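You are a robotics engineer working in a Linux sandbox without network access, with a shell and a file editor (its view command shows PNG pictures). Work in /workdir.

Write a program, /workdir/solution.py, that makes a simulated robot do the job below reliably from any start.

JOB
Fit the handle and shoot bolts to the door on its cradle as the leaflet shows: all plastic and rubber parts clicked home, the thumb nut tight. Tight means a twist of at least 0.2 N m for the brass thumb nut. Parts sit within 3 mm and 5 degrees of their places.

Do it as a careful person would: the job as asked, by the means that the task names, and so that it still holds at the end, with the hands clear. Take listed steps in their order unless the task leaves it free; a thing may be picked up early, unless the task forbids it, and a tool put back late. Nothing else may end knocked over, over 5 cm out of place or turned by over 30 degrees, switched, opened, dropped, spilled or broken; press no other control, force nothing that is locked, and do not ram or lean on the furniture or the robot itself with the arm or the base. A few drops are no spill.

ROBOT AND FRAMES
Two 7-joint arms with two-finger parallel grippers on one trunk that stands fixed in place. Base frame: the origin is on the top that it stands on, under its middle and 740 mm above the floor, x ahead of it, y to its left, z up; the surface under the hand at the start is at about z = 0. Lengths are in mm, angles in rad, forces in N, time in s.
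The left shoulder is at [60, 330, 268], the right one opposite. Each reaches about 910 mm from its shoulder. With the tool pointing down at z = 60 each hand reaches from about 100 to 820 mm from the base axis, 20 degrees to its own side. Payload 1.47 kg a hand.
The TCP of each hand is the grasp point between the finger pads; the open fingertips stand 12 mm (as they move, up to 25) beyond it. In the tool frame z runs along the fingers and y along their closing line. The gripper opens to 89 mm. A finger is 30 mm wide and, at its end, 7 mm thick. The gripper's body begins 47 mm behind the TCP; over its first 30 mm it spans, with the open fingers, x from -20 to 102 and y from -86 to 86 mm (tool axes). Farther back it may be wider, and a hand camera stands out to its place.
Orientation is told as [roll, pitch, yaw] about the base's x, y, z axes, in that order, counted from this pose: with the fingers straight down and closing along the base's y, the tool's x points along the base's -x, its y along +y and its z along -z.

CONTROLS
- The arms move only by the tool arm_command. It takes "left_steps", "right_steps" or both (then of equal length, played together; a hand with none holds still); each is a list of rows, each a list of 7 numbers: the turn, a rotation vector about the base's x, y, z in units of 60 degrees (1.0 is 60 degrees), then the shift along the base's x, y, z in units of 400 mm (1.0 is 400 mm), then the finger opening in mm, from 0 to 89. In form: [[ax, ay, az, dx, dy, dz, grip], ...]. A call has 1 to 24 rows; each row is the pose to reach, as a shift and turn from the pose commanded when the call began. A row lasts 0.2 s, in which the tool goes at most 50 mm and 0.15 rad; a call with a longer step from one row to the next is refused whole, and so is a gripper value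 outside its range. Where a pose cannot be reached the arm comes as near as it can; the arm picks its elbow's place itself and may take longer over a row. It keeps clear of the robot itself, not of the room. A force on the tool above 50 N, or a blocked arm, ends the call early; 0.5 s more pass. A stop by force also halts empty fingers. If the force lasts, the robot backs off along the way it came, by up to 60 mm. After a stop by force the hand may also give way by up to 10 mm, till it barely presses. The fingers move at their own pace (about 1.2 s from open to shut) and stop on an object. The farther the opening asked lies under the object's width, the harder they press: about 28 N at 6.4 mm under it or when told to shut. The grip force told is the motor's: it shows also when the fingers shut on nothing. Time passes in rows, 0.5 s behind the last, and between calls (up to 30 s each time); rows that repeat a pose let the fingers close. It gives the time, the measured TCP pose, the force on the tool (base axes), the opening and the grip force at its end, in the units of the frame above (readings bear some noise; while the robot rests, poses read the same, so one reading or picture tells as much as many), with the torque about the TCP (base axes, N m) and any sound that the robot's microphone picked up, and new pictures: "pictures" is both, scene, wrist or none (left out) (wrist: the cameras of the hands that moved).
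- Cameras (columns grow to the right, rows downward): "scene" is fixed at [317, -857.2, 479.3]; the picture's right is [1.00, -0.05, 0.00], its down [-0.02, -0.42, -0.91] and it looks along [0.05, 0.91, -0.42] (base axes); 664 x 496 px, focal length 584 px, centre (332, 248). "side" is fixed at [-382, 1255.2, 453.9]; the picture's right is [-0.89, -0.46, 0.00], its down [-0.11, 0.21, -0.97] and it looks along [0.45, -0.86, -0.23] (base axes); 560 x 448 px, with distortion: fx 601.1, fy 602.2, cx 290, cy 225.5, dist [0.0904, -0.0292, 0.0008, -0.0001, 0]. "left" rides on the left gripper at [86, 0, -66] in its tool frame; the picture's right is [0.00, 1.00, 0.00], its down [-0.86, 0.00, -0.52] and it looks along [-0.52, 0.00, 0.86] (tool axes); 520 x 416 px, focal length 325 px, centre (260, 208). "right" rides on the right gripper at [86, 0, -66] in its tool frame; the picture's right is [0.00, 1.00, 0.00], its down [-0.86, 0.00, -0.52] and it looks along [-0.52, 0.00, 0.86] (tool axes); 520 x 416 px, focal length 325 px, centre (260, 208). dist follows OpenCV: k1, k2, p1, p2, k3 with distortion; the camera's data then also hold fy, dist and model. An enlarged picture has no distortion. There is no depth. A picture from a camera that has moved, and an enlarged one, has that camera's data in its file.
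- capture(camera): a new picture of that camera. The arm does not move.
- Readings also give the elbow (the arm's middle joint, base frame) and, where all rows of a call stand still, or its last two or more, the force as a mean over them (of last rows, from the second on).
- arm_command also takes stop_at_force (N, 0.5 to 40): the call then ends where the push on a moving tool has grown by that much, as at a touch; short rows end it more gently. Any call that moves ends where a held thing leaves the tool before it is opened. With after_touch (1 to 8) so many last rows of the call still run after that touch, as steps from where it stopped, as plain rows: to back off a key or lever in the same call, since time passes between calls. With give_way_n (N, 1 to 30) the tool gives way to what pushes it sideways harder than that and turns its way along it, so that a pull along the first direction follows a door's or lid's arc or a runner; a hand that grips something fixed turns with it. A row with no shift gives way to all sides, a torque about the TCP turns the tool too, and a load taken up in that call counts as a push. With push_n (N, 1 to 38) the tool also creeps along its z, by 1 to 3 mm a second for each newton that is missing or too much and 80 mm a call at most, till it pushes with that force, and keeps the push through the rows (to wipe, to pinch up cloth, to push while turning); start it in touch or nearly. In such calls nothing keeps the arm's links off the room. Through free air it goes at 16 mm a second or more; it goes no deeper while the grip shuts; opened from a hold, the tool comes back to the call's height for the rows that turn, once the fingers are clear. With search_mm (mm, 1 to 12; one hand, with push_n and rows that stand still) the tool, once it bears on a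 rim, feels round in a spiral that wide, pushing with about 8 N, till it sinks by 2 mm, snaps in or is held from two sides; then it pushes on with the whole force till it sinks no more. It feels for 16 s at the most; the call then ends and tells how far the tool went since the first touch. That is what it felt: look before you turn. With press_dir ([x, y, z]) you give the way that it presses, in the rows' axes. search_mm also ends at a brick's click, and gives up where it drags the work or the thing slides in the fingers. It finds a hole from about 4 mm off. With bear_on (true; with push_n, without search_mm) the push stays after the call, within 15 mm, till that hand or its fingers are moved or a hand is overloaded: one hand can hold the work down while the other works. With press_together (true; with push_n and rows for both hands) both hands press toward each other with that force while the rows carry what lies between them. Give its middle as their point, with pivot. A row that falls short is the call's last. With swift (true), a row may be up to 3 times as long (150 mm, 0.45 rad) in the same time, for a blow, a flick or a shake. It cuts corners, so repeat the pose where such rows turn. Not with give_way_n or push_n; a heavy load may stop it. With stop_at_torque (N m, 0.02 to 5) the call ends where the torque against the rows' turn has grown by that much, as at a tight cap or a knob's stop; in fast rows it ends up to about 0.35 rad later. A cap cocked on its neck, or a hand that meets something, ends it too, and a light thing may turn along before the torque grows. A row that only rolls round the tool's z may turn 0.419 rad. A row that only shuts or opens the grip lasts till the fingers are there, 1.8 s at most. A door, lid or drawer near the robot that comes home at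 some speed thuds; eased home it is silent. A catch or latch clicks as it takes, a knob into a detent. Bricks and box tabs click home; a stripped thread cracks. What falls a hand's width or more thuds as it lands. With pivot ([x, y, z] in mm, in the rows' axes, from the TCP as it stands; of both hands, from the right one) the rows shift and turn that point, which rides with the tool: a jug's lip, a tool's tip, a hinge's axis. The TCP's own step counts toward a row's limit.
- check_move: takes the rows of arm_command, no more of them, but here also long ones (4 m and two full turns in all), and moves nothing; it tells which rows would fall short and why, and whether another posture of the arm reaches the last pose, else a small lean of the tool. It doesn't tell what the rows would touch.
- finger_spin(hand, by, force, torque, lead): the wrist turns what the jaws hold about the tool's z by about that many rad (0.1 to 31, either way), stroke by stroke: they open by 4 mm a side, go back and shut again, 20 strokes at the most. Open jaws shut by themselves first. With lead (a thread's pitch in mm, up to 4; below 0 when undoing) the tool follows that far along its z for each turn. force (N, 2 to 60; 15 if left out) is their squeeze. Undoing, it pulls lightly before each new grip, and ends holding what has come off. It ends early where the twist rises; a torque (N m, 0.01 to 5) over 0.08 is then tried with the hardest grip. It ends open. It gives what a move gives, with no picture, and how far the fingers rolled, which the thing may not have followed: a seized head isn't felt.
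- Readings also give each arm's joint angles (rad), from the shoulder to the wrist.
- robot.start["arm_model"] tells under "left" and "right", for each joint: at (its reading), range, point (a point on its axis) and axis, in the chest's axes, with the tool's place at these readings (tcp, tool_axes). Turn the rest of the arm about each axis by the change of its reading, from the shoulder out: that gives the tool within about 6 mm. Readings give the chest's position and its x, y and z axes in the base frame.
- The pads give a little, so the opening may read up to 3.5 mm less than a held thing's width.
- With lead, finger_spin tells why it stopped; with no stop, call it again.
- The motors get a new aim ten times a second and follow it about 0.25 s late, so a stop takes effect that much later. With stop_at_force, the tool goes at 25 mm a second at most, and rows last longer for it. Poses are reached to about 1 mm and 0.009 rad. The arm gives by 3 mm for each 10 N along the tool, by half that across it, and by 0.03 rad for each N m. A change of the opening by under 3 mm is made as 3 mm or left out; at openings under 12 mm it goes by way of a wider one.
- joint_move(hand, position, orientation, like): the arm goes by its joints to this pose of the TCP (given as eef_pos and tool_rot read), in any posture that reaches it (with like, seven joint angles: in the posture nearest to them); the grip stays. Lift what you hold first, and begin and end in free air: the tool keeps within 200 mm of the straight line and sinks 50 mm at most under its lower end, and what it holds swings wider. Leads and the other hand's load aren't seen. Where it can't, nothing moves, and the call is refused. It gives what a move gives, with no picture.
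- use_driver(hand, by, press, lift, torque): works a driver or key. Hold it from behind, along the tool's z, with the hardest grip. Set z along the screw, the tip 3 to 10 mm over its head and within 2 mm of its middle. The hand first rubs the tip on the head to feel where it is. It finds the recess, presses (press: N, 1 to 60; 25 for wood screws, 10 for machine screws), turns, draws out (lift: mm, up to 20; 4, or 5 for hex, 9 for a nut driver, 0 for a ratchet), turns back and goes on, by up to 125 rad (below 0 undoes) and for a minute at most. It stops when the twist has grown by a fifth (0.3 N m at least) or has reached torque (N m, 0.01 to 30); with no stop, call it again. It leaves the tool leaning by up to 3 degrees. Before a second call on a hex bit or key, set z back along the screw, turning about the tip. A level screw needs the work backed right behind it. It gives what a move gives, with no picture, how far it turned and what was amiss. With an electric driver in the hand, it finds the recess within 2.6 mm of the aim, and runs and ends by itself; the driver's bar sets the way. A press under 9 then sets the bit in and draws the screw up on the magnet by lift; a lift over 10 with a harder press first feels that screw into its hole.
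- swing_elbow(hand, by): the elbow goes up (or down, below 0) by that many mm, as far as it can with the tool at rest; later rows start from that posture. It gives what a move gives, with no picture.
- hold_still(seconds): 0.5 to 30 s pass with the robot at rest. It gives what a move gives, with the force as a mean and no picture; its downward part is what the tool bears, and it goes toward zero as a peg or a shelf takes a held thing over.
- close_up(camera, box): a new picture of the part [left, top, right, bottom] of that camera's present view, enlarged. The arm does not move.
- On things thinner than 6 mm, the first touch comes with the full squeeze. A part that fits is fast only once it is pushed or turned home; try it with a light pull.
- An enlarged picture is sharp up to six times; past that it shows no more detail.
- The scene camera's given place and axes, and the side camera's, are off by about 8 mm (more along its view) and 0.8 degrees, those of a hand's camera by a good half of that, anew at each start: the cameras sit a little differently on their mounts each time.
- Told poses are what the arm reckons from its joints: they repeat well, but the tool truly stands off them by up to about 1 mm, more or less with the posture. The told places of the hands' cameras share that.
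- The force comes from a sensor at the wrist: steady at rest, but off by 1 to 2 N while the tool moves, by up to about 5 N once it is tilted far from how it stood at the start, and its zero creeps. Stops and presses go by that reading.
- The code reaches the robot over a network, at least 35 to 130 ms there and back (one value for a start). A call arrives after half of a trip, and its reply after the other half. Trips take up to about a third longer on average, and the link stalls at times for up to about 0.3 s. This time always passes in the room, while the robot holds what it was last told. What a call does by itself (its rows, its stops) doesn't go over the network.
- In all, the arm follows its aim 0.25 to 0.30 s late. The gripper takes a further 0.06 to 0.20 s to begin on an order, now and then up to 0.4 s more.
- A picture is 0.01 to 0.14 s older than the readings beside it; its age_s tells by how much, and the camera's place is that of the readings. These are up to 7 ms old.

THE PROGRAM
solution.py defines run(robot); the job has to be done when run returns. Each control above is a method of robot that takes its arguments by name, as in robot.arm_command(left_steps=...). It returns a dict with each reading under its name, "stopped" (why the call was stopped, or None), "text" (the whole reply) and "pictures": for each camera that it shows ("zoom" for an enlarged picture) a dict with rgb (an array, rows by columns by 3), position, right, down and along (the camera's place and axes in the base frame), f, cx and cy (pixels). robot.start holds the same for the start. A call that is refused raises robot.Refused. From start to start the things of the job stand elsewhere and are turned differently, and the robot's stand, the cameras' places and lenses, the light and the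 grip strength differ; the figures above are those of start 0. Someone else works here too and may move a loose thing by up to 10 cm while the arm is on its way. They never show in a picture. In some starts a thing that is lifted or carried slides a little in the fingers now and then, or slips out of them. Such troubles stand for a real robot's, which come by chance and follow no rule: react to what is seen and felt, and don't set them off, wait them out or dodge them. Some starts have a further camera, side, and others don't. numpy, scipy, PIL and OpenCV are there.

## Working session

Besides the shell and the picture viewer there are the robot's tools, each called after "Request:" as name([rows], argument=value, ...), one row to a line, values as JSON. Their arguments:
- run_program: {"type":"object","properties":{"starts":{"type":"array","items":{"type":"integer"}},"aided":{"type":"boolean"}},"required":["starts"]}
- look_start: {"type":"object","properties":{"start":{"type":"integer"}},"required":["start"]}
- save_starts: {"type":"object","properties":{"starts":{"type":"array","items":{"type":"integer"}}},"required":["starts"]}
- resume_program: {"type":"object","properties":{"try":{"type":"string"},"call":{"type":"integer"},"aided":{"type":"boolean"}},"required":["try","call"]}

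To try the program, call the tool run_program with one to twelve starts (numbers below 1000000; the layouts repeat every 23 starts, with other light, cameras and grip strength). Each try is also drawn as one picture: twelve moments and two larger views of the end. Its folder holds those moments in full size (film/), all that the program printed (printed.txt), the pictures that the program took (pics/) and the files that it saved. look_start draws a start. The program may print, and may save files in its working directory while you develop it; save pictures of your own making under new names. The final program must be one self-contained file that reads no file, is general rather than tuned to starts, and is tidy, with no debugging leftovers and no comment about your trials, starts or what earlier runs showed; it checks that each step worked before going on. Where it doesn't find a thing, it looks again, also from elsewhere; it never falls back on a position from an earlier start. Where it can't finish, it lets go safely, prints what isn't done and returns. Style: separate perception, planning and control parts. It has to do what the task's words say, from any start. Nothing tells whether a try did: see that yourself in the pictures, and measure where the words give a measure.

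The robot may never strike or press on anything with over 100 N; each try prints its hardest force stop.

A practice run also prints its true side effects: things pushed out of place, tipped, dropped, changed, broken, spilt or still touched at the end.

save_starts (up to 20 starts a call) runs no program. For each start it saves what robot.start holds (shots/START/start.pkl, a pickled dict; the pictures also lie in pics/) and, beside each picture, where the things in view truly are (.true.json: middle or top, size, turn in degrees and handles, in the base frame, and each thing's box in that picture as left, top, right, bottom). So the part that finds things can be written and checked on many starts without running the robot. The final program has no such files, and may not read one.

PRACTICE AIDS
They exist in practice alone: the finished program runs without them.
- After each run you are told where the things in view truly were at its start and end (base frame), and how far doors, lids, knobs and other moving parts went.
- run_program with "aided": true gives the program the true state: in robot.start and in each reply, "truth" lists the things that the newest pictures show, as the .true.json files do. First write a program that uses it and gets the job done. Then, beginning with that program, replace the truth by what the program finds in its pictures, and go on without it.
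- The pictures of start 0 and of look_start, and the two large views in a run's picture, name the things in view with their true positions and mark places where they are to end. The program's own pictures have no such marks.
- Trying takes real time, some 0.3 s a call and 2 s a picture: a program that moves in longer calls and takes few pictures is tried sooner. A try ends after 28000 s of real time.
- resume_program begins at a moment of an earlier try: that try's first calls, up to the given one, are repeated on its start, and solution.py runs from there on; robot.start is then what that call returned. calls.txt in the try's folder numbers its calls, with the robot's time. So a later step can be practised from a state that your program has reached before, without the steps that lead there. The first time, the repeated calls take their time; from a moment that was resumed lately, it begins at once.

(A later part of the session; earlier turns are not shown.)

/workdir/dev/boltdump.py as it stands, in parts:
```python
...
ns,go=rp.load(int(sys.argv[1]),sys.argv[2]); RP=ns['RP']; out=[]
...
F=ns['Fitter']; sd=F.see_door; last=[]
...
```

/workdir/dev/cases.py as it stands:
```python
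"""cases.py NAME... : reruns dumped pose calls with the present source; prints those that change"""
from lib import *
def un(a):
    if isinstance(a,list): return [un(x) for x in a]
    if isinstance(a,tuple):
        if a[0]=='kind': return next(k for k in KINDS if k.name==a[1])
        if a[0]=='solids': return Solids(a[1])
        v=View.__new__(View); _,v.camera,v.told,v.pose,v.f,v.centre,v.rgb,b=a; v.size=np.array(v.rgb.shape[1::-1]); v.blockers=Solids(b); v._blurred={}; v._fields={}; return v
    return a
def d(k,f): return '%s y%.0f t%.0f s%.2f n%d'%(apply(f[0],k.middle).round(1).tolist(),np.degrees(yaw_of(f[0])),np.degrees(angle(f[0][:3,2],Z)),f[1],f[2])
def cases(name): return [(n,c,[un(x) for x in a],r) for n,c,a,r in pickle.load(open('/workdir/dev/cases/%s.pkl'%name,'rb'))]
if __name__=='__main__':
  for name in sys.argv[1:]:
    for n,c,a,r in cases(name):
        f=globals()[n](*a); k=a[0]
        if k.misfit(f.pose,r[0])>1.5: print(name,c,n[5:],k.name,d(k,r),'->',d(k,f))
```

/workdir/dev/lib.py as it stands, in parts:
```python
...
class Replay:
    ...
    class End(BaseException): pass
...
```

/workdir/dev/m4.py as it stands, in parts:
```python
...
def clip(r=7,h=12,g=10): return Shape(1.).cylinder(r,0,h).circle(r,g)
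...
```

```bash
cd /workdir && cat dev/boltdump.py dev/rp.py dev/t11.py; sed -n 1,117p src/20_shapes.py; sed -n 152,250p src/20_shapes.py; for f in runs/0{29,3*,4*}_start*/out.txt; do n=$(grep -c "inspect clip@.* t\(8[0-9]\|9[0-9]\)\." $f); [ $n -gt 0 ] && echo $f $n; done
```

```text
"""boltdump.py RUN START -> dev/cases/b_RUN_START.pkl : bolt pose calls and door views"""
import sys; sys.path.insert(0,'/workdir/dev')
import rp,numpy as np,pickle,cv2,io,contextlib
cv2.setNumThreads(1)
ns,go=rp.load(int(sys.argv[1]),sys.argv[2]); RP=ns['RP']; out=[]
def pk(a):
    if isinstance(a,ns['Kind']): return ('kind',a.name)
    if isinstance(a,ns['Solids']): return ('solids',a.bodies)
    if isinstance(a,ns['View']): return ('view',a.camera,a.told,a.pose,a.f,a.centre,np.clip(a.rgb,0,255).astype(np.uint8),a.blockers.bodies)
    if isinstance(a,list): return [pk(x) for x in a]
    return a
def hook(name):
    old=ns[name]
    def f(kind,*a):
        r=old(kind,*a)
        if kind is ns['BOLT']: out.append((name,RP.n,[pk(x) for x in (kind,*a)],tuple(r)))
        return r
    ns[name]=f
for n in('pose_from_one','pose_from_two','pose_in_hand'): hook(n)
F=ns['Fitter']; sd=F.see_door; last=[]
sw=ns['Worker'].sweep
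def sweep(self,*a,**k):
    r=sw(self,*a,**k); last[:]=r; return r
ns['Worker'].sweep=sweep
def see_door(self):
    r=sd(self); out.append(('door',RP.n,[pk(list(last)),self.bench.cradle.pose,pk(self.bench.solids([self.bench.door,self.bench.cradle]))],r)); return r
F.see_door=see_door
fp=F.fit_parts
def fit_parts(self,kind,*a,**k):
    if kind is ns['CLIP']: raise RP.End('clips')
    return fp(self,kind,*a,**k)
F.fit_parts=fit_parts
with contextlib.redirect_stdout(io.StringIO()) as s:
    try: go()
    except Exception as e: print('ERR',repr(e))
print(sys.argv[1:],len(out),s.getvalue()[-60:].replace('\n','|'))
pickle.dump(out,open('/workdir/dev/cases/b_%s_%s.pkl'%tuple(sys.argv[1:3]),'wb'))
"""replay of a run with its own solution.py; load(run,start) -> (namespace, go)"""
import glob,io,contextlib,sys
import lib
def load(run,start):
    d=glob.glob('/workdir/runs/%03d_start%s'%(run,start))[0]
    text=open(d+'/solution.py').read(); text=text[:text.index('\nVERBOSE=True')]
    ns={'__name__':'replayed'}; exec(compile(text,'old','exec'),ns)
    rp=lib.Replay(lib.readlog(run,start)); ns['RP']=rp
    def go():
        try: ns['run'](rp)
        except rp.End as e: print('END',e)
    return ns,go
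from cases import *
import os,time
cv2.setNumThreads(1)
for fn in sorted(glob.glob('/workdir/dev/cases/b_*.pkl'))[int(sys.argv[1])::int(sys.argv[2])]:
    name=os.path.basename(fn)[:-4]; row=[]; t=time.time()
    for n,c,a,r in cases(name):
        if n in('door','pose_in_hand'): continue
        f=globals()[n](*a); m=BOLT.misfit(f.pose,r[0]); row.append('%.2f>%.2f'%(r[1],f.score))
        if m>1.5: print('   ',name,c,n[5:],d(BOLT,r),'->',d(BOLT,f),'%.1f'%m)
    print(name,' '.join(row),'%.0fs'%(time.time()-t),flush=True)
# ======================================================================================
# Shapes of the things
# ======================================================================================
# The cradle, the door and the kit board have x across the bench and z = 0 at their feet.
# A part has z = 0 at the face on which it is seated, with z up as it is fitted.

SPINDLE_X = -15.0
CRADLE_FLOOR, CRADLE_TOP, BOARD_TOP, RACK_TOP = 12.0, 52.0, 14.0, 17.0
BOSS_TOP = 18.2
GUIDE_BOSSES = [(SPINDLE_X - 20 * side, side * y) for side in (1, -1) for y in (70, 140)]
BUFFER_BOSSES = [(46, -150), (46, 150)]
GUIDE_STANDS = [(-30, 54), (-90, 54), (-90, 0), (-90, -54)]
BUFFER_STANDS = [(-30, 0), (-30, -54)]
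WASHER_PEG = (90, 54)
RACK_ROWS = (-23, 23)
BOLT_OUTLINE = [(-7, -6), (188, -6), (196, -3), (196, 3), (188, 6), (-7, 6)]


def cradle_shape():
    def tab(thickness, low, high):
        wedge = Shape(3.0).prism([(0, 0), (thickness, 0), (thickness, high), (0, low)], -9, 9)
        return Shape().join(wedge, pose(np.c_[X, Z, -Y]))

    corner, nest = tab(6.7, 5, 10), tab(5.7, 5.7, 10)
    s = Shape(5.0).box(-74.8, 74.8, -199.7, 199.7, 0, CRADLE_FLOOR, "top")
    for k in (-1, 1):
        s.box(-74.8, 74.8, 160 * k, 194.8 * k, CRADLE_FLOOR, CRADLE_TOP)
        for j in (-1, 1):
            s.cylinder(6.6, CRADLE_FLOOR, 13.2, 57 * j, 75 * k, "top", 8)
            s.cylinder(5.5, 13.2, 17.5, 57 * j, 75 * k, "", 6)
            s.join(corner, at(65.6 * j, 169.7 * k, CRADLE_TOP, (j - 1) * PI / 2))
            s.join(corner, at(56 * j, 180.6 * k, CRADLE_TOP, k * PI / 2))
        for y in (0, -62):
            s.join(nest, at(SPINDLE_X + 9.4 * k, y, CRADLE_FLOOR, (k - 1) * PI / 2))
    s.join(nest, at(SPINDLE_X, 12.3, CRADLE_FLOOR, PI / 2))
    s.join(nest, at(SPINDLE_X, -80.3, CRADLE_FLOOR, -PI / 2))
    s.spacing = 2.0
    return s.outline(rectangle(52.6, 65.8, -28, 28), CRADLE_FLOOR + 0.1)


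def door_shape():
    s = Shape(6.0).box(-65, 65, -180, 180, 0, 2, "foot")
    for k in (-1, 1):
        notch = SPINDLE_X - 20 * k
        s.box(65 * k, 63.3 * k, -180, 180, 0, 26, "").line((65 * k, -180, 26), (65 * k, 180, 26))
        for x0, x1, top in ((-65, notch - 7, 26), (notch - 7, notch + 7, BOSS_TOP), (notch + 7, 65, 26)):
            s.box(x0, x1, 180 * k, 178.3 * k, 0, top, "").line((x0, 180 * k, top), (x1, 180 * k, top))
        for j in (-1, 1):
            s.line((notch + 7 * j, 179.3 * k, BOSS_TOP), (notch + 7 * j, 179.3 * k, 26))
            s.line((65 * j, 180 * k, 0), (65 * j, 180 * k, 26))
        s.box(65, 73, 78 * k, 122 * k, 0, 10, "")
    s.spacing = 3.0
    for x, y in GUIDE_BOSSES:
        s.box(x - 21, x + 21, y - 8, y + 8, 2, BOSS_TOP, "top sides")
        s.circle(2.55, BOSS_TOP, x - 13, y).circle(2.55, BOSS_TOP, x + 13, y)
    for x, y in BUFFER_BOSSES:
        s.box(x - 9, x + 9, y - 9, y + 9, 2, 12, "top sides").circle(3.5, 12, x, y)
    for y in (-100, -35, 35, 100):
        s.circle(2, 2.2, 47, y)
    s.box(SPINDLE_X - 20, SPINDLE_X + 20, -20, 20, 2, 6, "top")
    s.spacing = 1.5
    return s.circle(9, 6, SPINDLE_X, 0)


def board_shape():
    s = Shape(6.0).box(-120, 120, -80, 80, 0, BOARD_TOP, "top")
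    s.spacing = 1.2
    for x, y in GUIDE_STANDS:
        s.circle(2.8, BOARD_TOP, x - 13, y).circle(2.8, BOARD_TOP, x + 13, y)
    for x, y in BUFFER_STANDS:
        s.circle(3.7, BOARD_TOP, x, y)
    s.circle(9.2, BOARD_TOP, 30, 54)
    return s.cylinder(6, BOARD_TOP, 21, *WASHER_PEG, "", 8).cylinder(2.6, 21, 31, *WASHER_PEG, "", 8)


def rack_shape():
    s = Shape(4.0).box(-105, 105, -44.2, 44.2, 0, 7, "top")
    for x in (-60, 60):
        s.box(x - 4, x + 4, -42.3, 42.3, 7, RACK_TOP, "top")
    return s


def stocked_rack_shape():
    """The rack with the shoot bolts on it."""
    s = rack_shape()
    for y in RACK_ROWS:
        s.box(-101.5, 101.5, y - 6, y + 6, RACK_TOP, RACK_TOP + 3.8, "top")
    return s


def leaflet_shape():
    face = Shape(6.0).outline(rectangle(0, 297, -210, 210), 0)
    stand = Shape().prism([(0, 0), (200, 0), (148.5, 257.2)], -210, 210, "")
    return Shape().join(face, pose(turn(-PI / 3 * Y))).join(stand, pose(np.c_[X, Z, -Y]))


def other_kit_shape():
    """The kit board of the next work place."""
    return Shape(4.0).box(-108, 108, -116, 116, 0, 30, "top")


def other_kit_room():
    """That board, with the room that the things on and behind it take."""
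    s = other_kit_shape().box(-95, 95, -100, 0, 0, 64).box(-100, 100, 0, 116, 0, 108)
    return s.box(-115, 125, 116, 700, 0, 80).solids


def next_bench_room():
    """The room that the things on the bench to the right take, with y counted from the cradle."""
    return Shape().box(140, 760, -1500, -610, 0, 85).box(280, 760, -1500, -710, 0, 165).solids


def unexplored_room():
    """The room that things may take on a bench not yet seen."""
    return Shape().box(-150, 900, -1250, 1250, 0, 165).box(520, 900, -1250, 1250, 0, 265).solids


    return s.circle(3.35, 3.8).circle(3.35, 0)


def bolt_ends_shape():
    """The shoot bolt, with only those edges that tell its ends apart."""
    s = Shape(0.6).prism(BOLT_OUTLINE, 0, 3.8, "")
    for z, k in itertools.product((0, 3.8), (0, 2, 3, 4)):
        s.line((*BOLT_OUTLINE[k - 1], z), (*BOLT_OUTLINE[k], z))
    return s.circle(3.35, 3.8).circle(3.35, 0)


def clip_shape():
    return Shape(0.7).cylinder(7, 0, 9.8).cone(7, 9.8, 4.5, 11.6, edges="").circle(3, 0)


def guide_shape():
    s = Shape(1.0).box(-18.8, 18.8, -6.8, 6.8, 4.5, 12.8, "top sides")
    s.line((-7, -6.8, 4.5), (7, -6.8, 4.5)).line((-7, 6.8, 4.5), (7, 6.8, 4.5))
    for k in (-1, 1):
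        s.box(6.9 * k, 19 * k, -7, 7, 0, 4.5, "foot sides")
        s.cylinder(2.5, -6, 0, 13 * k, 0, "sides", 12).cone(1.5, -7, 2.5, -6, 13 * k, 0, "foot sides", 12)
    return s


def washer_shape():
    return Shape(0.8).cylinder(11, 0.3, 2.7).circle(3.4, 2.7).circle(3.4, 0.3)


def nut_shape():
    return Shape(1.0).cylinder(12.4, 3.3, 12.6).circle(3.25, 12.6).cylinder(7, 0, 3.3, edges="foot").circle(3.25, 0)


def buffer_shape():
    s = Shape(0.8).cylinder(7.95, 0, 15).cone(7.95, 15, 5.95, 17, edges="top sides")
    return s.cylinder(3.5, -5.7, 0, edges="sides").cone(2.55, -7, 3.5, -5.7, edges="foot sides")


Pinch = namedtuple("Pinch", "middle axis width half_length half_height up cost", defaults=[Z, 0.0])
Pinch.__doc__ = "Two opposite faces that the fingers can close on."
Colour = namedtuple("Colour", "contrast low high")
Colour.__doc__ = "How a part stands out from its ground, and its range, in redness, yellowness and lightness."

RED = Colour((1.3, 0, 0), (0.42, -0.3, -2), (2, 0.7, 2))
BLUE = Colour((-1, -1, 0), (-2, -2, -2), (-0.08, -0.22, 2))
BRASS = Colour((-1.8, 1.8, 0), (-0.15, 0.36, -2), (0.42, 2, 2))
BLACK = Colour((-0.5, -0.5, -1), (-0.2, -0.25, -3), (0.22, 0.22, -0.1))
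PALE = Colour((-1.3, -1.3, 0.9), (-0.15, -0.2, -0.45), (0.17, 0.2, 3))
DARK = Colour((0, 0, 0), (-0.3, -0.35, -3), (0.1, 0.1, 1))


class Kind:
    """A sort of part. folds tells how often it repeats about its z (0 if it is round).

    rests lists how it can lie, the usual way first: the direction that then points down,
    in degrees from its -z and round its z.
    """

    def __init__(self, name, count, shape, colour, folds, rests, pinches, reversible=False):
        self.name, self.count, self.shape, self.colour = name, count, shape, colour
        self.folds, self.pinches = folds, pinches
        corners = shape.solids.corners
        self.middle = (corners.min(axis=0) + corners.max(axis=0)) / 2
        self.radius = float(np.linalg.norm(corners - self.middle, axis=1).max())
        self.tolerance = 2.3 + 0.02 * self.radius  # how well the pictures tell the place of its far ends
        self.rests = [self.lying(*np.radians(rest)) for rest in rests]
        self.twins = [at(yaw=2 * PI * k / (folds or 24)) for k in range(folds or 24)]
        self.faces = [np.eye(4)] + reversible * [pose(turn(PI * X), 2 * self.middle[2] * Z)]

    def lying(self, tilt, azimuth):
        """The pose of the part on a level ground, with its middle over the origin."""
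        down = (np.sin(tilt) * np.cos(azimuth), np.sin(tilt) * np.sin(azimuth), -np.cos(tilt))
        return self.grounded(align(down, -Z))

    def grounded(self, R):
        """The same for a part that is turned by R."""
        return pose(R, -np.r_[(R @ self.middle)[:2], (self.shape.solids.corners @ R[2]).min()])

    def spun(self, T, step):
        """A pose, turned about the vertical through the origin in every way that looks different."""
        folds = self.folds if abs(T[2, 2]) > 0.999 else 1
        return [at(yaw=a) @ T for a in np.arange(0, 2 * PI / folds - 1e-6, step)] if folds else [T]

    def twin(self, T, like):
        """Of the poses that come to the same as T, the one turned most like another."""
        twins = [T @ face @ twin for face in self.faces for twin in self.twins]
        T = max(twins, key=lambda twin: (twin[:3, :3] * like[:3, :3]).sum())
        return T if self.folds else pose(align(like[:3, 2], T[:3, 2]) @ like[:3, :3], T[:3, 3])

    def misfit(self, T, seat):
        """How far any point of the part is from its place."""
        corners = self.shape.solids.corners
        return float(np.linalg.norm(apply(self.twin(T, seat), corners) - apply(seat, corners), axis=1).max())


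HANDLE = Kind("handle", 1, handle_shape(), PALE, 1, [(0, 0), (78, 90), (78, -90), (82, 180), (135, 0)],
              [Pinch((0, 0, 60), X, 8, 4, 8), Pinch((0, 0, 60), Y, 8, 4, 8, cost=1.5)])
BUSH = Kind("bush", 1, bush_shape(), PALE, 0, [(0, 0), (90, 90), (53, 90), (180, 90)],
            [Pinch((0, 0, 4), X, 26, 0, 3.7), Pinch((0, 0, 1.35), Z, 12.7, 6, 6, X)])
CRANK = Kind("crank", 1, crank_shape(), BRASS, 2, [(0, 0), (108, 90), (110, 0), (180, 0)],
runs/029_start13/out.txt 9
runs/030_start3/out.txt 1
runs/030_start6/out.txt 1
runs/037_start31/out.txt 11
runs/039_start36/out.txt 6
runs/043_start59/out.txt 6
```

```bash
cd /workdir/dev && cat cases.py; sed -n '/^class Shape/,$p' ../src/10_geometry.py; python - <<'EOF'
s=open('boltdump.py').read()
s=s.replace("ns['BOLT']","ns['CLIP']").replace("if kind is ns['CLIP']: raise RP.End('clips')","if kind is ns['GUIDE']: raise RP.End('guides')").replace('b_%s','c_%s')
a=s.index("F=ns['Fitter']"); b=s.index('fp=F.fit_parts')
open('clipdump.py','w').write(s[:a]+"F=ns['Fitter']\n"+s[b:])
EOF
( (python clipdump.py 43 59; python clipdump.py 29 13) & (python clipdump.py 37 31; python clipdump.py 39 36); wait) 2>&1 | tail
```

```text
"""cases.py NAME... : reruns dumped pose calls with the present source; prints those that change"""
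from lib import *
def un(a):
    if isinstance(a,list): return [un(x) for x in a]
    if isinstance(a,tuple):
        if a[0]=='kind': return next(k for k in KINDS if k.name==a[1])
        if a[0]=='solids': return Solids(a[1])
        v=View.__new__(View); _,v.camera,v.told,v.pose,v.f,v.centre,v.rgb,b=a; v.size=np.array(v.rgb.shape[1::-1]); v.blockers=Solids(b); v._blurred={}; v._fields={}; return v
    return a
def d(k,f): return '%s y%.0f t%.0f s%.2f n%d'%(apply(f[0],k.middle).round(1).tolist(),np.degrees(yaw_of(f[0])),np.degrees(angle(f[0][:3,2],Z)),f[1],f[2])
def cases(name): return [(n,c,[un(x) for x in a],r) for n,c,a,r in pickle.load(open('/workdir/dev/cases/%s.pkl'%name,'rb'))]
if __name__=='__main__':
  for name in sys.argv[1:]:
    for n,c,a,r in cases(name):
        f=globals()[n](*a); k=a[0]
        if k.misfit(f.pose,r[0])>1.5: print(name,c,n[5:],k.name,d(k,r),'->',d(k,f))
class Shape:
    """A thing's convex bodies, and points along the edges that it shows in a picture."""

    def __init__(self, spacing=2.0):
        self.spacing = spacing
        self.points, self.tangents = np.zeros((0, 3)), np.zeros((0, 3))
        self.walls = np.zeros((0, 5))  # points on axes of round walls, with radius and flare
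        self.solids = Solids()

    def _add(self, points, tangents):
        self.points = np.vstack([self.points, points])
        self.tangents = np.vstack([self.tangents, tangents])
        return self

    def _body(self, sides, foot, z0, top, z1):
        corners = np.vstack([np.c_[foot, np.full(len(foot), z0)], np.c_[top, np.full(len(top), z1)]])
        self.solids += Solids([(np.vstack([sides, (0, 0, 1, z1), (0, 0, -1, -z0)]), corners)])

    def _fractions(self, length):
        count = max(2, int(round(length / self.spacing)))
        return (np.arange(count) + 0.5) / count

    def line(self, a, b):
        a, b = np.array(a, float), np.array(b, float)
        s = self._fractions(np.linalg.norm(b - a))
        return self._add(a + s[:, None] * (b - a), np.tile(unit(b - a), (len(s), 1)))

    def outline(self, polygon, z):
        for a, b in zip(polygon, polygon[1:] + polygon[:1]):
            self.line((*a, z), (*b, z))
        return self

    def circle(self, r, z, x=0.0, y=0.0):
        a = 2 * PI * self._fractions(max(2 * PI * r, 12 * self.spacing))
        return self._add(np.c_[x + r * np.cos(a), y + r * np.sin(a), z + 0 * a],
                         np.c_[-np.sin(a), np.cos(a), 0 * a])

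    def prism(self, polygon, z0, z1, edges="top foot sides"):
        """A convex polygon, anticlockwise, raised from z0 to z1."""
        corners = np.array(polygon, float)
        normals = unit((np.roll(corners, -1, axis=0) - corners)[:, ::-1] * (1, -1))
        sides = np.c_[normals, np.zeros(len(corners)), (normals * corners).sum(axis=1)]
        self._body(sides, corners, z0, corners, z1)
        if "top" in edges:
            self.outline(polygon, z1)
        if "foot" in edges:
            self.outline(polygon, z0)
        if "sides" in edges:
            for corner in polygon:
                self.line((*corner, z0), (*corner, z1))
        return self

    def box(self, x0, x1, y0, y1, z0, z1, edges="top foot sides"):
        return self.prism(rectangle(x0, x1, y0, y1), z0, z1, edges)

    def cone(self, r0, z0, r1, z1, x=0.0, y=0.0, edges="top foot sides", facets=20):
        flare = (r1 - r0) / (z1 - z0)
        a = 2 * PI * np.arange(facets) / facets
        sides = np.c_[np.cos(a), np.sin(a), -flare + 0 * a,
                      r0 * np.cos(PI / facets) - flare * z0 + x * np.cos(a) + y * np.sin(a)]
        ring = np.c_[np.cos(a + PI / facets), np.sin(a + PI / facets)]
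        self._body(sides / np.hypot(1, flare), (x, y) + r0 * ring, z0, (x, y) + r1 * ring, z1)
        if "top" in edges:
            self.circle(r1, z1, x, y)
        if "foot" in edges:
            self.circle(r0, z0, x, y)
        if "sides" in edges:
            s = self._fractions(2 * (z1 - z0))
            self.walls = np.vstack([self.walls, np.c_[x + 0 * s, y + 0 * s, z0 + s * (z1 - z0),
                                                      r0 + s * (r1 - r0), flare + 0 * s]])
        return self

    def cylinder(self, r, z0, z1, x=0.0, y=0.0, edges="top foot sides", facets=20):
        return self.cone(r, z0, r, z1, x, y, edges, facets)

    def join(self, other, T):
        """Adds a shape without round walls at pose T."""
        self.solids += other.solids.placed(T)
        return self._add(apply(T, other.points), other.tangents @ T[:3, :3].T)

    def edges(self, eye):
        """Edge points and tangents, with the contours of round walls as seen from the eye."""
        points, tangents = [self.points], [self.tangents]
        axis, radius, flare = self.walls[:, :3], self.walls[:, 3], self.walls[:, 4]
        sight = eye - axis
        cosine = (radius + flare * sight[:, 2]) / np.maximum(np.hypot(sight[:, 0], sight[:, 1]), 1e-6)
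        shown = np.abs(cosine) < 1
        for side in (-1, 1):
            a = np.arctan2(sight[:, 1], sight[:, 0]) + side * np.arccos(np.clip(cosine, -1, 1))
            outward = np.c_[np.cos(a), np.sin(a), 0 * a]
            points.append((axis + radius[:, None] * outward)[shown])
            tangents.append(unit(Z + flare[:, None] * outward)[shown])
        return np.vstack(points), np.vstack(tangents)


def rectangle(x0, x1, y0, y1):
    (x0, x1), (y0, y1) = sorted((x0, x1)), sorted((y0, y1))
    return [(x0, y0), (x1, y0), (x1, y1), (x0, y1)]


['43', '59'] 29 not go into its place|done: click the clips home|END guides|
['37', '31'] 41 their way to the clip|done: click the clips home|END guides|
['29', '13'] 0  at the bench|END call 72: arm_command but log has close_up|
['39', '36'] 19 t bolts on their pins|done: click the clips home|END guides|
```

```bash
cd /workdir && wc -l src/*.py && grep -n "BOLT_ENDS\|with_ends_matched\|def likeliest\|def clip_shape" src/*.py && cat dev/cases.py
```

```text
   267 src/10_geometry.py
   314 src/20_shapes.py
   225 src/30_fit.py
   359 src/35_bench.py
    83 src/40_kinematics.py
   474 src/45_planner.py
   198 src/60_control.py
   792 src/70_job.py
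  2712 total
src/20_shapes.py:163:def clip_shape():
src/20_shapes.py:269:DOOR, CRADLE, BOARD, BOLT_ENDS = door_shape(), cradle_shape(), board_shape(), bolt_ends_shape()
src/35_bench.py:50:def with_ends_matched(bolt, views, slack, others):
src/35_bench.py:53:    ends = best_fit(BOLT_ENDS, poses, views, (0.002, 0.002, 0.002, 1.5, 1.5, 0.5), (2.5, 1.2, 0.5), others)
src/35_bench.py:58:def likeliest(kind, poses, views, slack, reaches, others):
src/35_bench.py:69:        fits = [with_ends_matched(found, views, slack, others) for found in sorted(fits, key=weight)[-4:]]
"""cases.py NAME... : reruns dumped pose calls with the present source; prints those that change"""
from lib import *
def un(a):
    if isinstance(a,list): return [un(x) for x in a]
    if isinstance(a,tuple):
        if a[0]=='kind': return next(k for k in KINDS if k.name==a[1])
        if a[0]=='solids': return Solids(a[1])
        v=View.__new__(View); _,v.camera,v.told,v.pose,v.f,v.centre,v.rgb,b=a; v.size=np.array(v.rgb.shape[1::-1]); v.blockers=Solids(b); v._blurred={}; v._fields={}; return v
    return a
def d(k,f): return '%s y%.0f t%.0f s%.2f n%d'%(apply(f[0],k.middle).round(1).tolist(),np.degrees(yaw_of(f[0])),np.degrees(angle(f[0][:3,2],Z)),f[1],f[2])
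def cases(name): return [(n,c,[un(x) for x in a],r) for n,c,a,r in pickle.load(open('/workdir/dev/cases/%s.pkl'%name,'rb'))]
if __name__=='__main__':
  for name in sys.argv[1:]:
    for n,c,a,r in cases(name):
        f=globals()[n](*a); k=a[0]
        if k.misfit(f.pose,r[0])>1.5: print(name,c,n[5:],k.name,d(k,r),'->',d(k,f))
```

```bash
cd /workdir && cat src/35_bench.py
```

```text
FLAT = (0.001, 0.001, 0.05, 6, 6, 0.5)
RESTING = (0.015, 0.015, 0.2, 3, 3, 0.2)
FREE = (0.3, 0.3, 0.3, 4, 4, 4)
SQUARE = (-0.05, 0, 0.05)


def tones(colours):
    """Redness, yellowness and lightness, on scales that don't depend on the exposure."""
    red, green, blue = np.moveaxis(np.log(colours + 5.0), -1, 0)
    return np.stack([red - green, green - blue, np.log(colours.mean(axis=-1) + 5)], axis=-1)


def outline_share(kind, T, view, others=None):
    """The share of a part's outline along which a view shows its colour inside and another outside."""
    points, tangents = edges_in_sight(kind.shape, T, view, others)
    step = unit(np.cross(tangents, points - view.eye)) * max(1.0, 2.3 * view.pixel_size(T[:3, 3]))
    body = kind.shape.solids.placed(T)
    ahead, behind = (body.hide(2 * (points + k * step) - view.eye, view.eye) for k in (1, -1))
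    rim = ahead != behind
    if rim.sum() < 6:
        return 0.0
    inward = np.where(ahead[rim, None], step[rim], -step[rim])
    inside, outside = (tones(view.colours(points[rim] + k * inward)) for k in (1, -1))
    distinct = np.linalg.norm(inside - outside, axis=1) > 0.13
    inside[:, 2] -= outside[:, 2]
    return float(np.mean(distinct & np.all((inside > kind.colour.low) & (inside < kind.colour.high), axis=1)))


def blobs(kind, view, count):
    """Pixels where something of a part's size and colour stands out from its ground, the clearest first."""
    cell = kind.radius / 6
    small, free = view.shrunk(min(view.pixel_size(view.on_level(view.size / 2, 10)[0]) / cell, 1.0))
    ground = cv2.medianBlur(np.clip(small, 0, 255).astype(np.uint8), 25)
    tone = tones(cv2.GaussianBlur(small, (0, 0), 1.6))
    tone[..., 2] -= tones(ground)[..., 2]
    fits = np.all((tone > np.subtract(kind.colour.low, 0.08)) & (tone < np.add(kind.colour.high, 0.08)), axis=2)
    tone[..., :2] -= tones(ground)[..., :2]
    response = np.maximum(tone @ kind.colour.contrast, 0).astype(np.float32) * fits
    response = (cv2.GaussianBlur(response, (0, 0), 2.0) - cv2.GaussianBlur(response, (0, 0), 6.0)) * free
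    rows, columns = np.nonzero((response > 0.07) & (response == cv2.dilate(response, np.ones((9, 9)))))
    order = np.argsort(-response[rows, columns])[:count]
    return (np.c_[columns, rows][order] + 0.5) * view.size / small.shape[1::-1] - 0.5


def best_fit(shape, poses, views, slack, reaches, others=None):
    fits = [fit(shape, T, views, slack, reaches, others) for T in poses]
    return max(fits, key=lambda f: f.score * f.seen / (f.seen + 25), default=Fit(np.eye(4), 0.0, 0))


def with_ends_matched(bolt, views, slack, others):
    """A shoot bolt's fit, slid along its length or turned end for end till the views show its eye and its tip."""
    poses = [bolt.pose @ end @ at(x) for end in (at(), at(2 * BOLT.middle[0], yaw=PI)) for x in range(-16, 17, 4)]
    ends = best_fit(BOLT_ENDS, poses, views, (0.002, 0.002, 0.002, 1.5, 1.5, 0.5), (2.5, 1.2, 0.5), others)
    found = fit(BOLT.shape, ends.pose, views, slack, (1.2, 0.5), others)
    return found._replace(score=(found.score + ends.score) / 2)


def likeliest(kind, poses, views, slack, reaches, others):
    """Of the fits of a part that begin at some poses, the one that edges, colour and room bear out best."""
    def weight(found):
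        share = np.mean([outline_share(kind, found.pose, view, others) for view in views])
        points = apply(found.pose, kind.shape.points)
        sunk = np.mean((others.clearance(points) < -1.5) | (points[:, 2] < -3.5))
        shown = found.seen / (found.seen + 2 * kind.radius * len(views))
        return found.score * (0.6 + share) * shown * max(1 - 5 * sunk, 0.6)

    fits = [fit(kind.shape, T, views, slack, reaches, others) for T in poses]
    if kind is BOLT:
        fits = [with_ends_matched(found, views, slack, others) for found in sorted(fits, key=weight)[-4:]]
    return max(fits, key=weight)


def find_flat(shape, views, centre, half_x, half_y, yaws, others=None, cell=3.0):
    """Looks in a region of the bench for a thing that stands flat."""
    poses = []
    for view in views:
        shifts = grid((0, 0, 0), half_x, half_y, cell)
        shifts = shifts[view.covers(shifts + centre, -100)]
        if len(shifts):
            poses += search(shape, [at(*centre, yaw) for yaw in yaws], view, shifts, cell, 2)
    return best_fit(shape, poses, views, FLAT, (2 * cell, cell, 1.5, 0.8), others)


def find_door(view, centre, half_x, half_y):
    """Looks for the door around a point, allowing for a camera that sits off its told place."""
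    guesses = [at(*centre, yaw) for yaw in np.arange(-4, 5) * 0.05]
    poses = search(DOOR, guesses, view, grid((0, 0, 0), half_x, half_y, 4.0), 4.0, 2)
    return best_fit(DOOR, poses, [view], (0.03, 0.03, 0.05, 8, 8, 15), (8, 5, 3, 1.5, 0.8))


def find_fallen_door(views, centre, others):
    """Looks around a point for the door, lying at any slant on the bench or the cradle."""
    guesses, corners = [], DOOR.solids.corners
    for yaw, roll, pitch in itertools.product(np.arange(-4, 5) * 0.06, np.arange(-4, 5) * 0.25, np.arange(-2, 3) * 0.1):
        R = turn(yaw * Z) @ turn(pitch * X) @ turn(roll * Y)
        guesses += [pose(R, (*centre[:2], foot - (corners @ R[2]).min())) for foot in (0, 20, 40, 60)]
    poses = [T for view in views[-2:] for T in search(DOOR, guesses, view, grid((0, 0, 0), 96, 72, 6.0), 6.0, 6)]
    return best_fit(DOOR, poses, views, (0.2, 0.2, 0.1, 10, 10, 20), (12, 8, 5, 3, 1.5, 0.8), others)


def door_misfit(T, seat):
    """How far any point of the door is from its place, along any axis."""
    return np.abs(apply(T, DOOR.points) - apply(seat, DOOR.points)).max()


def door_is_seated(T, seat):
    """Whether the door lies flat between the cradle's tabs. On one of them, an end of it would stand high."""
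    return door_misfit(T, seat) < 7 and (apply(T, DOOR.points) - apply(seat, DOOR.points))[:, 2].max() < 4


def guesses_at(kind, rests, view, pixel, ground):
    """Poses of a part whose middle shows at a pixel, for each way to lie on the ground."""
    step = min(0.26, 5 / kind.radius)
    placed = [(T, view.on_level(pixel, ground + apply(T, kind.middle)[2])[0]) for T in rests]
    return [shifted(spun, (x, y, ground)) for T, (x, y, _) in placed for spun in kind.spun(T, step)]


def merit(kind, T, views, others):
    """How well the views that show a place bear out a part there, by its edges and by its colour."""
    marks, others = [(0.0, 1e-3)], others.near(apply(T, kind.middle), kind.radius + 100)
    for view in views:
        if view.covers(apply(T, kind.middle)):
            poses = search(kind.shape, [T], view, grid((0, 0, 0), 7, 7, 1.0), 1.0, 1)
            found = best_fit(kind.shape, poses, [view], RESTING, (1.5,), others)
            share = outline_share(kind, found.pose, view, others)
            marks.append((found.score * share * min(found.seen / 70, 1), found.seen))
    marks, weights = np.transpose(marks)
    return float(np.average(marks, weights=weights))


def pose_from_one(kind, hint, view, others):
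    """The pose of a part that lies in a usual way near a hinted pose, from a close view."""
    cell, poses = max(kind.radius / 40, 0.7), [hint]
    pixel, shifts = view.project(apply(hint, kind.middle)), grid((0, 0, 0), 18 * cell, 18 * cell, cell)
    levels, counts = np.unique(others.level_under(apply(hint, kind.shape.points) + 8 * Z).round(), return_counts=True)
    for ground in levels[np.argsort(-counts)[:3]]:
        poses += search(kind.shape, guesses_at(kind, kind.rests, view, pixel, ground), view, shifts, cell, 3)
    return likeliest(kind, poses, [view], RESTING, (3, 1.5, 0.8, 0.4), others)


def pose_from_two(kind, hints, views, others):
    """The pose of a part that lies in any way near the first of some hinted poses, from two close views."""
    point, cell = apply(hints[0], kind.middle), max(kind.radius / 30, 0.7)
    tilts = np.radians({BOLT: (0, 6, 12, 20), WASHER: (0, 15, 30, 45)}.get(kind, np.arange(0, 181, 22.5)))
    rests = [kind.lying(tilt, azimuth) for tilt in tilts for azimuth in (
        np.arange(0, 2 * PI / kind.folds, 0.45 / max(np.sin(tilt), 0.05)) if kind.folds else [PI / 2])]
    guesses = [shifted(T, point - apply(T, kind.middle))
               for rest in rests for T in kind.spun(rest, min(0.26, 7 / kind.radius))]
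    poses = list(hints)
    for first, second in (views, views[::-1]):
        ray = unit(point - first.eye)
        along = (np.arange(-25, 26)[:, None, None] * cell * ray + grid((0, 0, 0), cell, cell, cell)).reshape(-1, 3)
        for T in search(kind.shape, guesses, first, grid((0, 0, 0), 12 * cell, 12 * cell, cell), cell, 6):
            poses += search(kind.shape, [T], second, along, cell, 1)
    return likeliest(kind, poses, views, FREE, (4 * cell, 2.5 * cell, 1.5 * cell, 0.5), others)


def pose_in_hand(kind, T, tool, view):
    """The pose of a held part that was gripped at T, but may have slid between the fingers.

    One view hardly tells how far off the part is, so a slide is taken to go down and out of the fingers.
    """
    closing, ray = tool[:3, 1], T[:3, 3] - view.eye
    ray = unit(ray - (ray @ closing) * closing)
    pads = pose(np.c_[np.cross(closing, ray), closing, ray], apply(tool, (0, 0, 18)))
    fall = unit(tool[:3, 2] - Z) @ pads[:3, :3]

    def slide(distance_seen):
        """The shift, in the axes of the pads, that shows as so long across the view."""
        beyond = max(distance_seen * np.sign(fall[0]) - 1.3, 0)
        return np.array([distance_seen, 0, beyond * fall[2] / max(abs(fall[0]), 0.5)])

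    def settle(guess, turning):
        found = fit(kind.shape, guess, [view], (0.015, turning, 0.015, 1.5, 1, 1.2), (2.5, 1.2, 0.5),
                    frame=pose(pads[:3, :3], (guess @ inverse(T) @ pads)[:3, 3]))
        shift = (inverse(pads) @ found.pose @ inverse(T) @ pads)[:3, 3]
        return found._replace(pose=shifted(found.pose, (slide(shift[0])[2] - shift[2]) * ray))

    def weight(found):
        way = distance(found.pose @ inverse(T) @ pads, pads)
        share = outline_share(kind, found.pose, view)
        return found.score * np.sqrt(found.seen) * (0.6 + share) / (1 + (way / 25) ** 2)

    firm = settle(T, 0.008)
    if firm.score > 0.55 and kind.misfit(firm.pose, T) < 1.8:
        return firm
    guesses = [pads @ pose(turn(a * Y), aside * Y) @ inverse(pads) @ T
               for a in np.arange(-8, 9) * 0.08 for aside in (-1.2, 0, 1.2)]
    shifts = np.array([slide(way) for way in np.arange(-14, 15) * 0.7]) @ pads[:3, :3].T
    slid = max((settle(guess, 0.1) for guess in [firm.pose] + search(kind.shape, guesses, view, shifts, 0.7, 5)),
               key=weight)
    return slid if weight(slid) > 1.2 * weight(firm) else firm


def seat_as_seen(seat, anchor, views, others):
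    """A seat, shifted to where the views show the thing that it belongs to."""
    def shift(found):
        return (found.pose @ inverse(anchor.pose) @ seat - seat)[:3, 3] * (1, 1, 0)

    slack = (0.002, 0.002, 0.01 if anchor.kind is None else 0.03, 1.5, 1.5, 0.3)
    fits = [fit(anchor.shape, shifted(anchor.pose, aside), views, slack, (2, 1, 0.4), others)
            for aside in grid((0, 0, 0), 2.4, 2.4, 2.4)]
    found = max(fits, key=lambda f: f.score * f.seen / (f.seen + 25) / (1 + (np.linalg.norm(shift(f)) / 5) ** 2))
    trusted = found.score > 0.3 and found.seen > 20 and np.linalg.norm(shift(found)) < 6
    return shifted(seat, shift(found)) if trusted else seat


class Thing:
    """A shape at a pose. A part has a kind, and is loose till it is fitted."""

    def __init__(self, shape, T, kind=None, score=1.0):
        self.shape, self.pose, self.kind, self.score = shape, T, kind, score
        self.loose = kind is not None
        self.views = []  # close views that show the part where it is now
        self.failures = 0

    @property
    def middle(self):
        return apply(self.pose, self.kind.middle if self.kind else (0, 0, 0))

    @property
    def solids(self):
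        return self.shape.solids.placed(self.pose)


def lies_over(thing, part):
    """Whether a part lies on the cradle or in the door, as the thing may be, or close to where the door is held."""
    return bool(np.all(np.abs(apply(inverse(thing.pose), part.middle)[:2]) < (76, 196)))


class Bench:
    """What is known of the things on the bench."""

    def __init__(self):
        self.clear()

    def clear(self):
        self.things, self.dismissed = [], []
        self.door = self.cradle = self.board = None
        self.foreign = robot_room() + unexplored_room()

    def add(self, *arguments):
        self.things.append(Thing(*arguments))
        return self.things[-1]

    def fitted(self, kind):
        return [t for t in self.things if t.kind is kind and not t.loose]

    def sightings(self, kind):
        """The loose parts of a kind that may be there, the surest first."""
        return sorted((t for t in self.things if t.kind is kind and t.loose), key=lambda t: -t.score)

    def loose(self, kinds=KINDS):
        """The surest sightings, as many of each kind as are still to be fitted."""
        return [t for kind in kinds for t in self.sightings(kind)[:kind.count - len(self.fitted(kind))]]

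    def solids(self, without=(), loose=True):
        things = [t for t in self.things if not t.loose] + (self.loose() if loose else [])
        return Solids(body for t in things if t not in without for body in t.solids.bodies) + self.foreign

    def in_work_place(self, points):
        """Which points lie on this job's stretch of the bench, clear of the things that aren't part of it."""
        offsets = points[:, 1] - self.cradle.pose[1, 3]
        clear = self.foreign.clearance(points * (1, 1, 0) + 10 * Z) > 4
        return clear & (offsets > -610) & (offsets < 520) & (points[:, 0] > -40)

    def dismiss(self, part):
        self.things.remove(part)
        self.dismissed.append(part)

    def _rivals(self, kind, middle):
        """The sightings that can't be true if a part of this kind has its middle there."""
        return [t for t in self.things if t.kind and (t.kind is kind or max(kind.radius, t.kind.radius) < 35)
                and np.linalg.norm(t.middle - middle) < 0.6 * min(kind.radius + t.kind.radius, 50)]

    def drop_doubles(self, part):
        doubles = [t for t in self._rivals(part.kind, part.middle) if t.loose and t.score < 0.5]
        doubles += [t for t in self.sightings(part.kind) if np.linalg.norm(t.middle - part.middle) < 8]
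        self.things = [t for t in self.things if t is part or t not in doubles]

    def _on_mark(self, point):
        """Whether a label or a hole lies there that can pass for a part."""
        marks = [apply(self.cradle.pose, (59, y, 0)) for y in range(-24, 25, 12)]
        marks += [apply(self.door.pose, (SPINDLE_X, 0, 0)), apply(self.board.pose, (30, 54, 0))]
        return any(np.linalg.norm((mark - point)[:2]) < 13 for mark in marks)

    def note(self, kind, T, views, others):
        """Takes a sighting of a part, unless something surer is known to be there."""
        middle = apply(T, kind.middle)
        usual = abs(T[2, 2] - kind.rests[0][2, 2]) < 0.2
        doubts = sum(t.kind is kind and np.linalg.norm(t.middle - middle) < 15 for t in self.dismissed)
        score = merit(kind, T, views, others) * (1.0 if usual else 0.75) * 0.5 ** (doubts + self._on_mark(middle))
        rivals = self._rivals(kind, middle)
        if score > 0.17 and all(t.loose and t.score < score for t in rivals):
            self.things = [t for t in self.things if t not in rivals]
            self.add(kind.shape, T, kind, score)

    def find_neighbours(self, views):
        """Finds the things around the cradle that are not part of the job."""
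        x, y, _ = self.cradle.pose[:3, 3]
        self.foreign = robot_room() + next_bench_room().placed(at(y=y))
        for centre, half_y in (((570, y - 40, 0), 200), ((540, y + 800, 0), 250)):
            found = find_flat(LEAFLET, views, centre, 90, half_y, np.arange(-3, 4) * 0.04, cell=4.0)
            self.foreign += LEAFLET.solids.placed(found.pose if found.score > 0.3 else at(530, centre[1]))
        found = find_flat(OTHER_KIT, views, (x + 30, y + 600, 0), 120, 170, SQUARE)
        if found.score > 0.35:
            self.foreign += other_kit_room().placed(found.pose)

    def _blob_poses(self, kind, view, fixed):
        """Poses of a small part that may explain the spots of its colour in a view."""
        raised, tried = fixed.placed(at(z=6)), 0
        for pixel in blobs(kind, view, 60):
            point = raised.first_hit(view.on_level(pixel, 6), view.eye)
            known = [t for t in self.things if t.kind and t.score > 0.55
                     and np.linalg.norm(view.project(t.middle) - pixel) * view.pixel_size(t.middle) < 11]
            if known or not self.in_work_place(point)[0] or tried >= kind.count + 7:
                continue
            tried, cell = tried + 1, max(view.pixel_size(point[0]), 0.9)
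            near = fixed.near(point[0], 110)
            guesses = guesses_at(kind, kind.rests, view, pixel, near.level_under(point[0]))
            poses = search(kind.shape, guesses, view, grid((0, 0, 0), kind.radius / 2, kind.radius / 2, cell), cell, 3)
            yield best_fit(kind.shape, poses, [view], RESTING, (2.5, 1.2), near)

    def _edge_poses(self, kind, view, fixed, levels, rests):
        """Poses of a part that match the edges anywhere in a view."""
        cell = float(np.clip(kind.radius / 10, 1.2, 3.0))
        corners = view.on_level(view.size * np.array([(0.5, 0.5), (0, 0), (1, 1)]), 0)
        half = min(np.linalg.norm(corners[1:] - corners[0], axis=1).max(), 450)
        coarse = grid(corners[0], half, half, 5 * cell)
        coarse = coarse[self.in_work_place(coarse)]
        ground = fixed.level_under(coarse + 90 * Z)
        for level in levels:
            shifts = coarse[(np.abs(ground - level) < 13) & view.covers(coarse + level * Z, 5)] - corners[0]
            shifts = (shifts[:, None] + grid((0, 0, 0), 2 * cell, 2 * cell, cell)).reshape(-1, 3)
            guesses = [shifted(T, corners[0] + level * Z)
                       for rest in rests for T in kind.spun(rest, 2 * cell / kind.radius)]
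            for T in search(kind.shape, guesses, view, shifts, cell, 2 * kind.count + 2) if len(shifts) else ():
                yield fit(kind.shape, T, [view], (0.02, 0.02, 0.1, 6, 6, 0.5), (2 * cell, cell, 1.2), fixed)

    def scan(self, views, kinds, thorough=False):
        """Notes the loose parts of these kinds that the views show."""
        fixed = self.solids(loose=False)
        for rack in [t for t in self.things if t.shape is RACK and BOLT in kinds]:
            for y in RACK_ROWS:
                poses = [rack.pose @ at(0, y, RACK_TOP, yaw) @ at(-BOLT.middle[0]) for yaw in (0, PI)]
                self.note(BOLT, best_fit(BOLT.shape, poses, views, FLAT, (5, 3, 1.5, 0.8)).pose, views, fixed)
        for kind, view in itertools.product(kinds, views):
            wanting = len([t for t in self.loose([kind]) if t.score > 0.4]) + len(self.fitted(kind)) < kind.count
            fits = [self._blob_poses(kind, view, fixed)] if kind in SMALL_KINDS else []
            if wanting and thorough:
                levels = (0, RACK_TOP, CRADLE_TOP + 20) if kind is BOLT else (0, BOARD_TOP, CRADLE_TOP + 2)
                fits.append(self._edge_poses(kind, view, fixed, levels, kind.rests))
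            elif wanting and not fits:
                fits.append(self._edge_poses(kind, view, fixed, (RACK_TOP if kind is BOLT else 0,), kind.rests[:1]))
            for found in itertools.chain(*fits):
                if found.score > 0.3 and found.seen > 25:
                    self.note(kind, found.pose, views, fixed)
```

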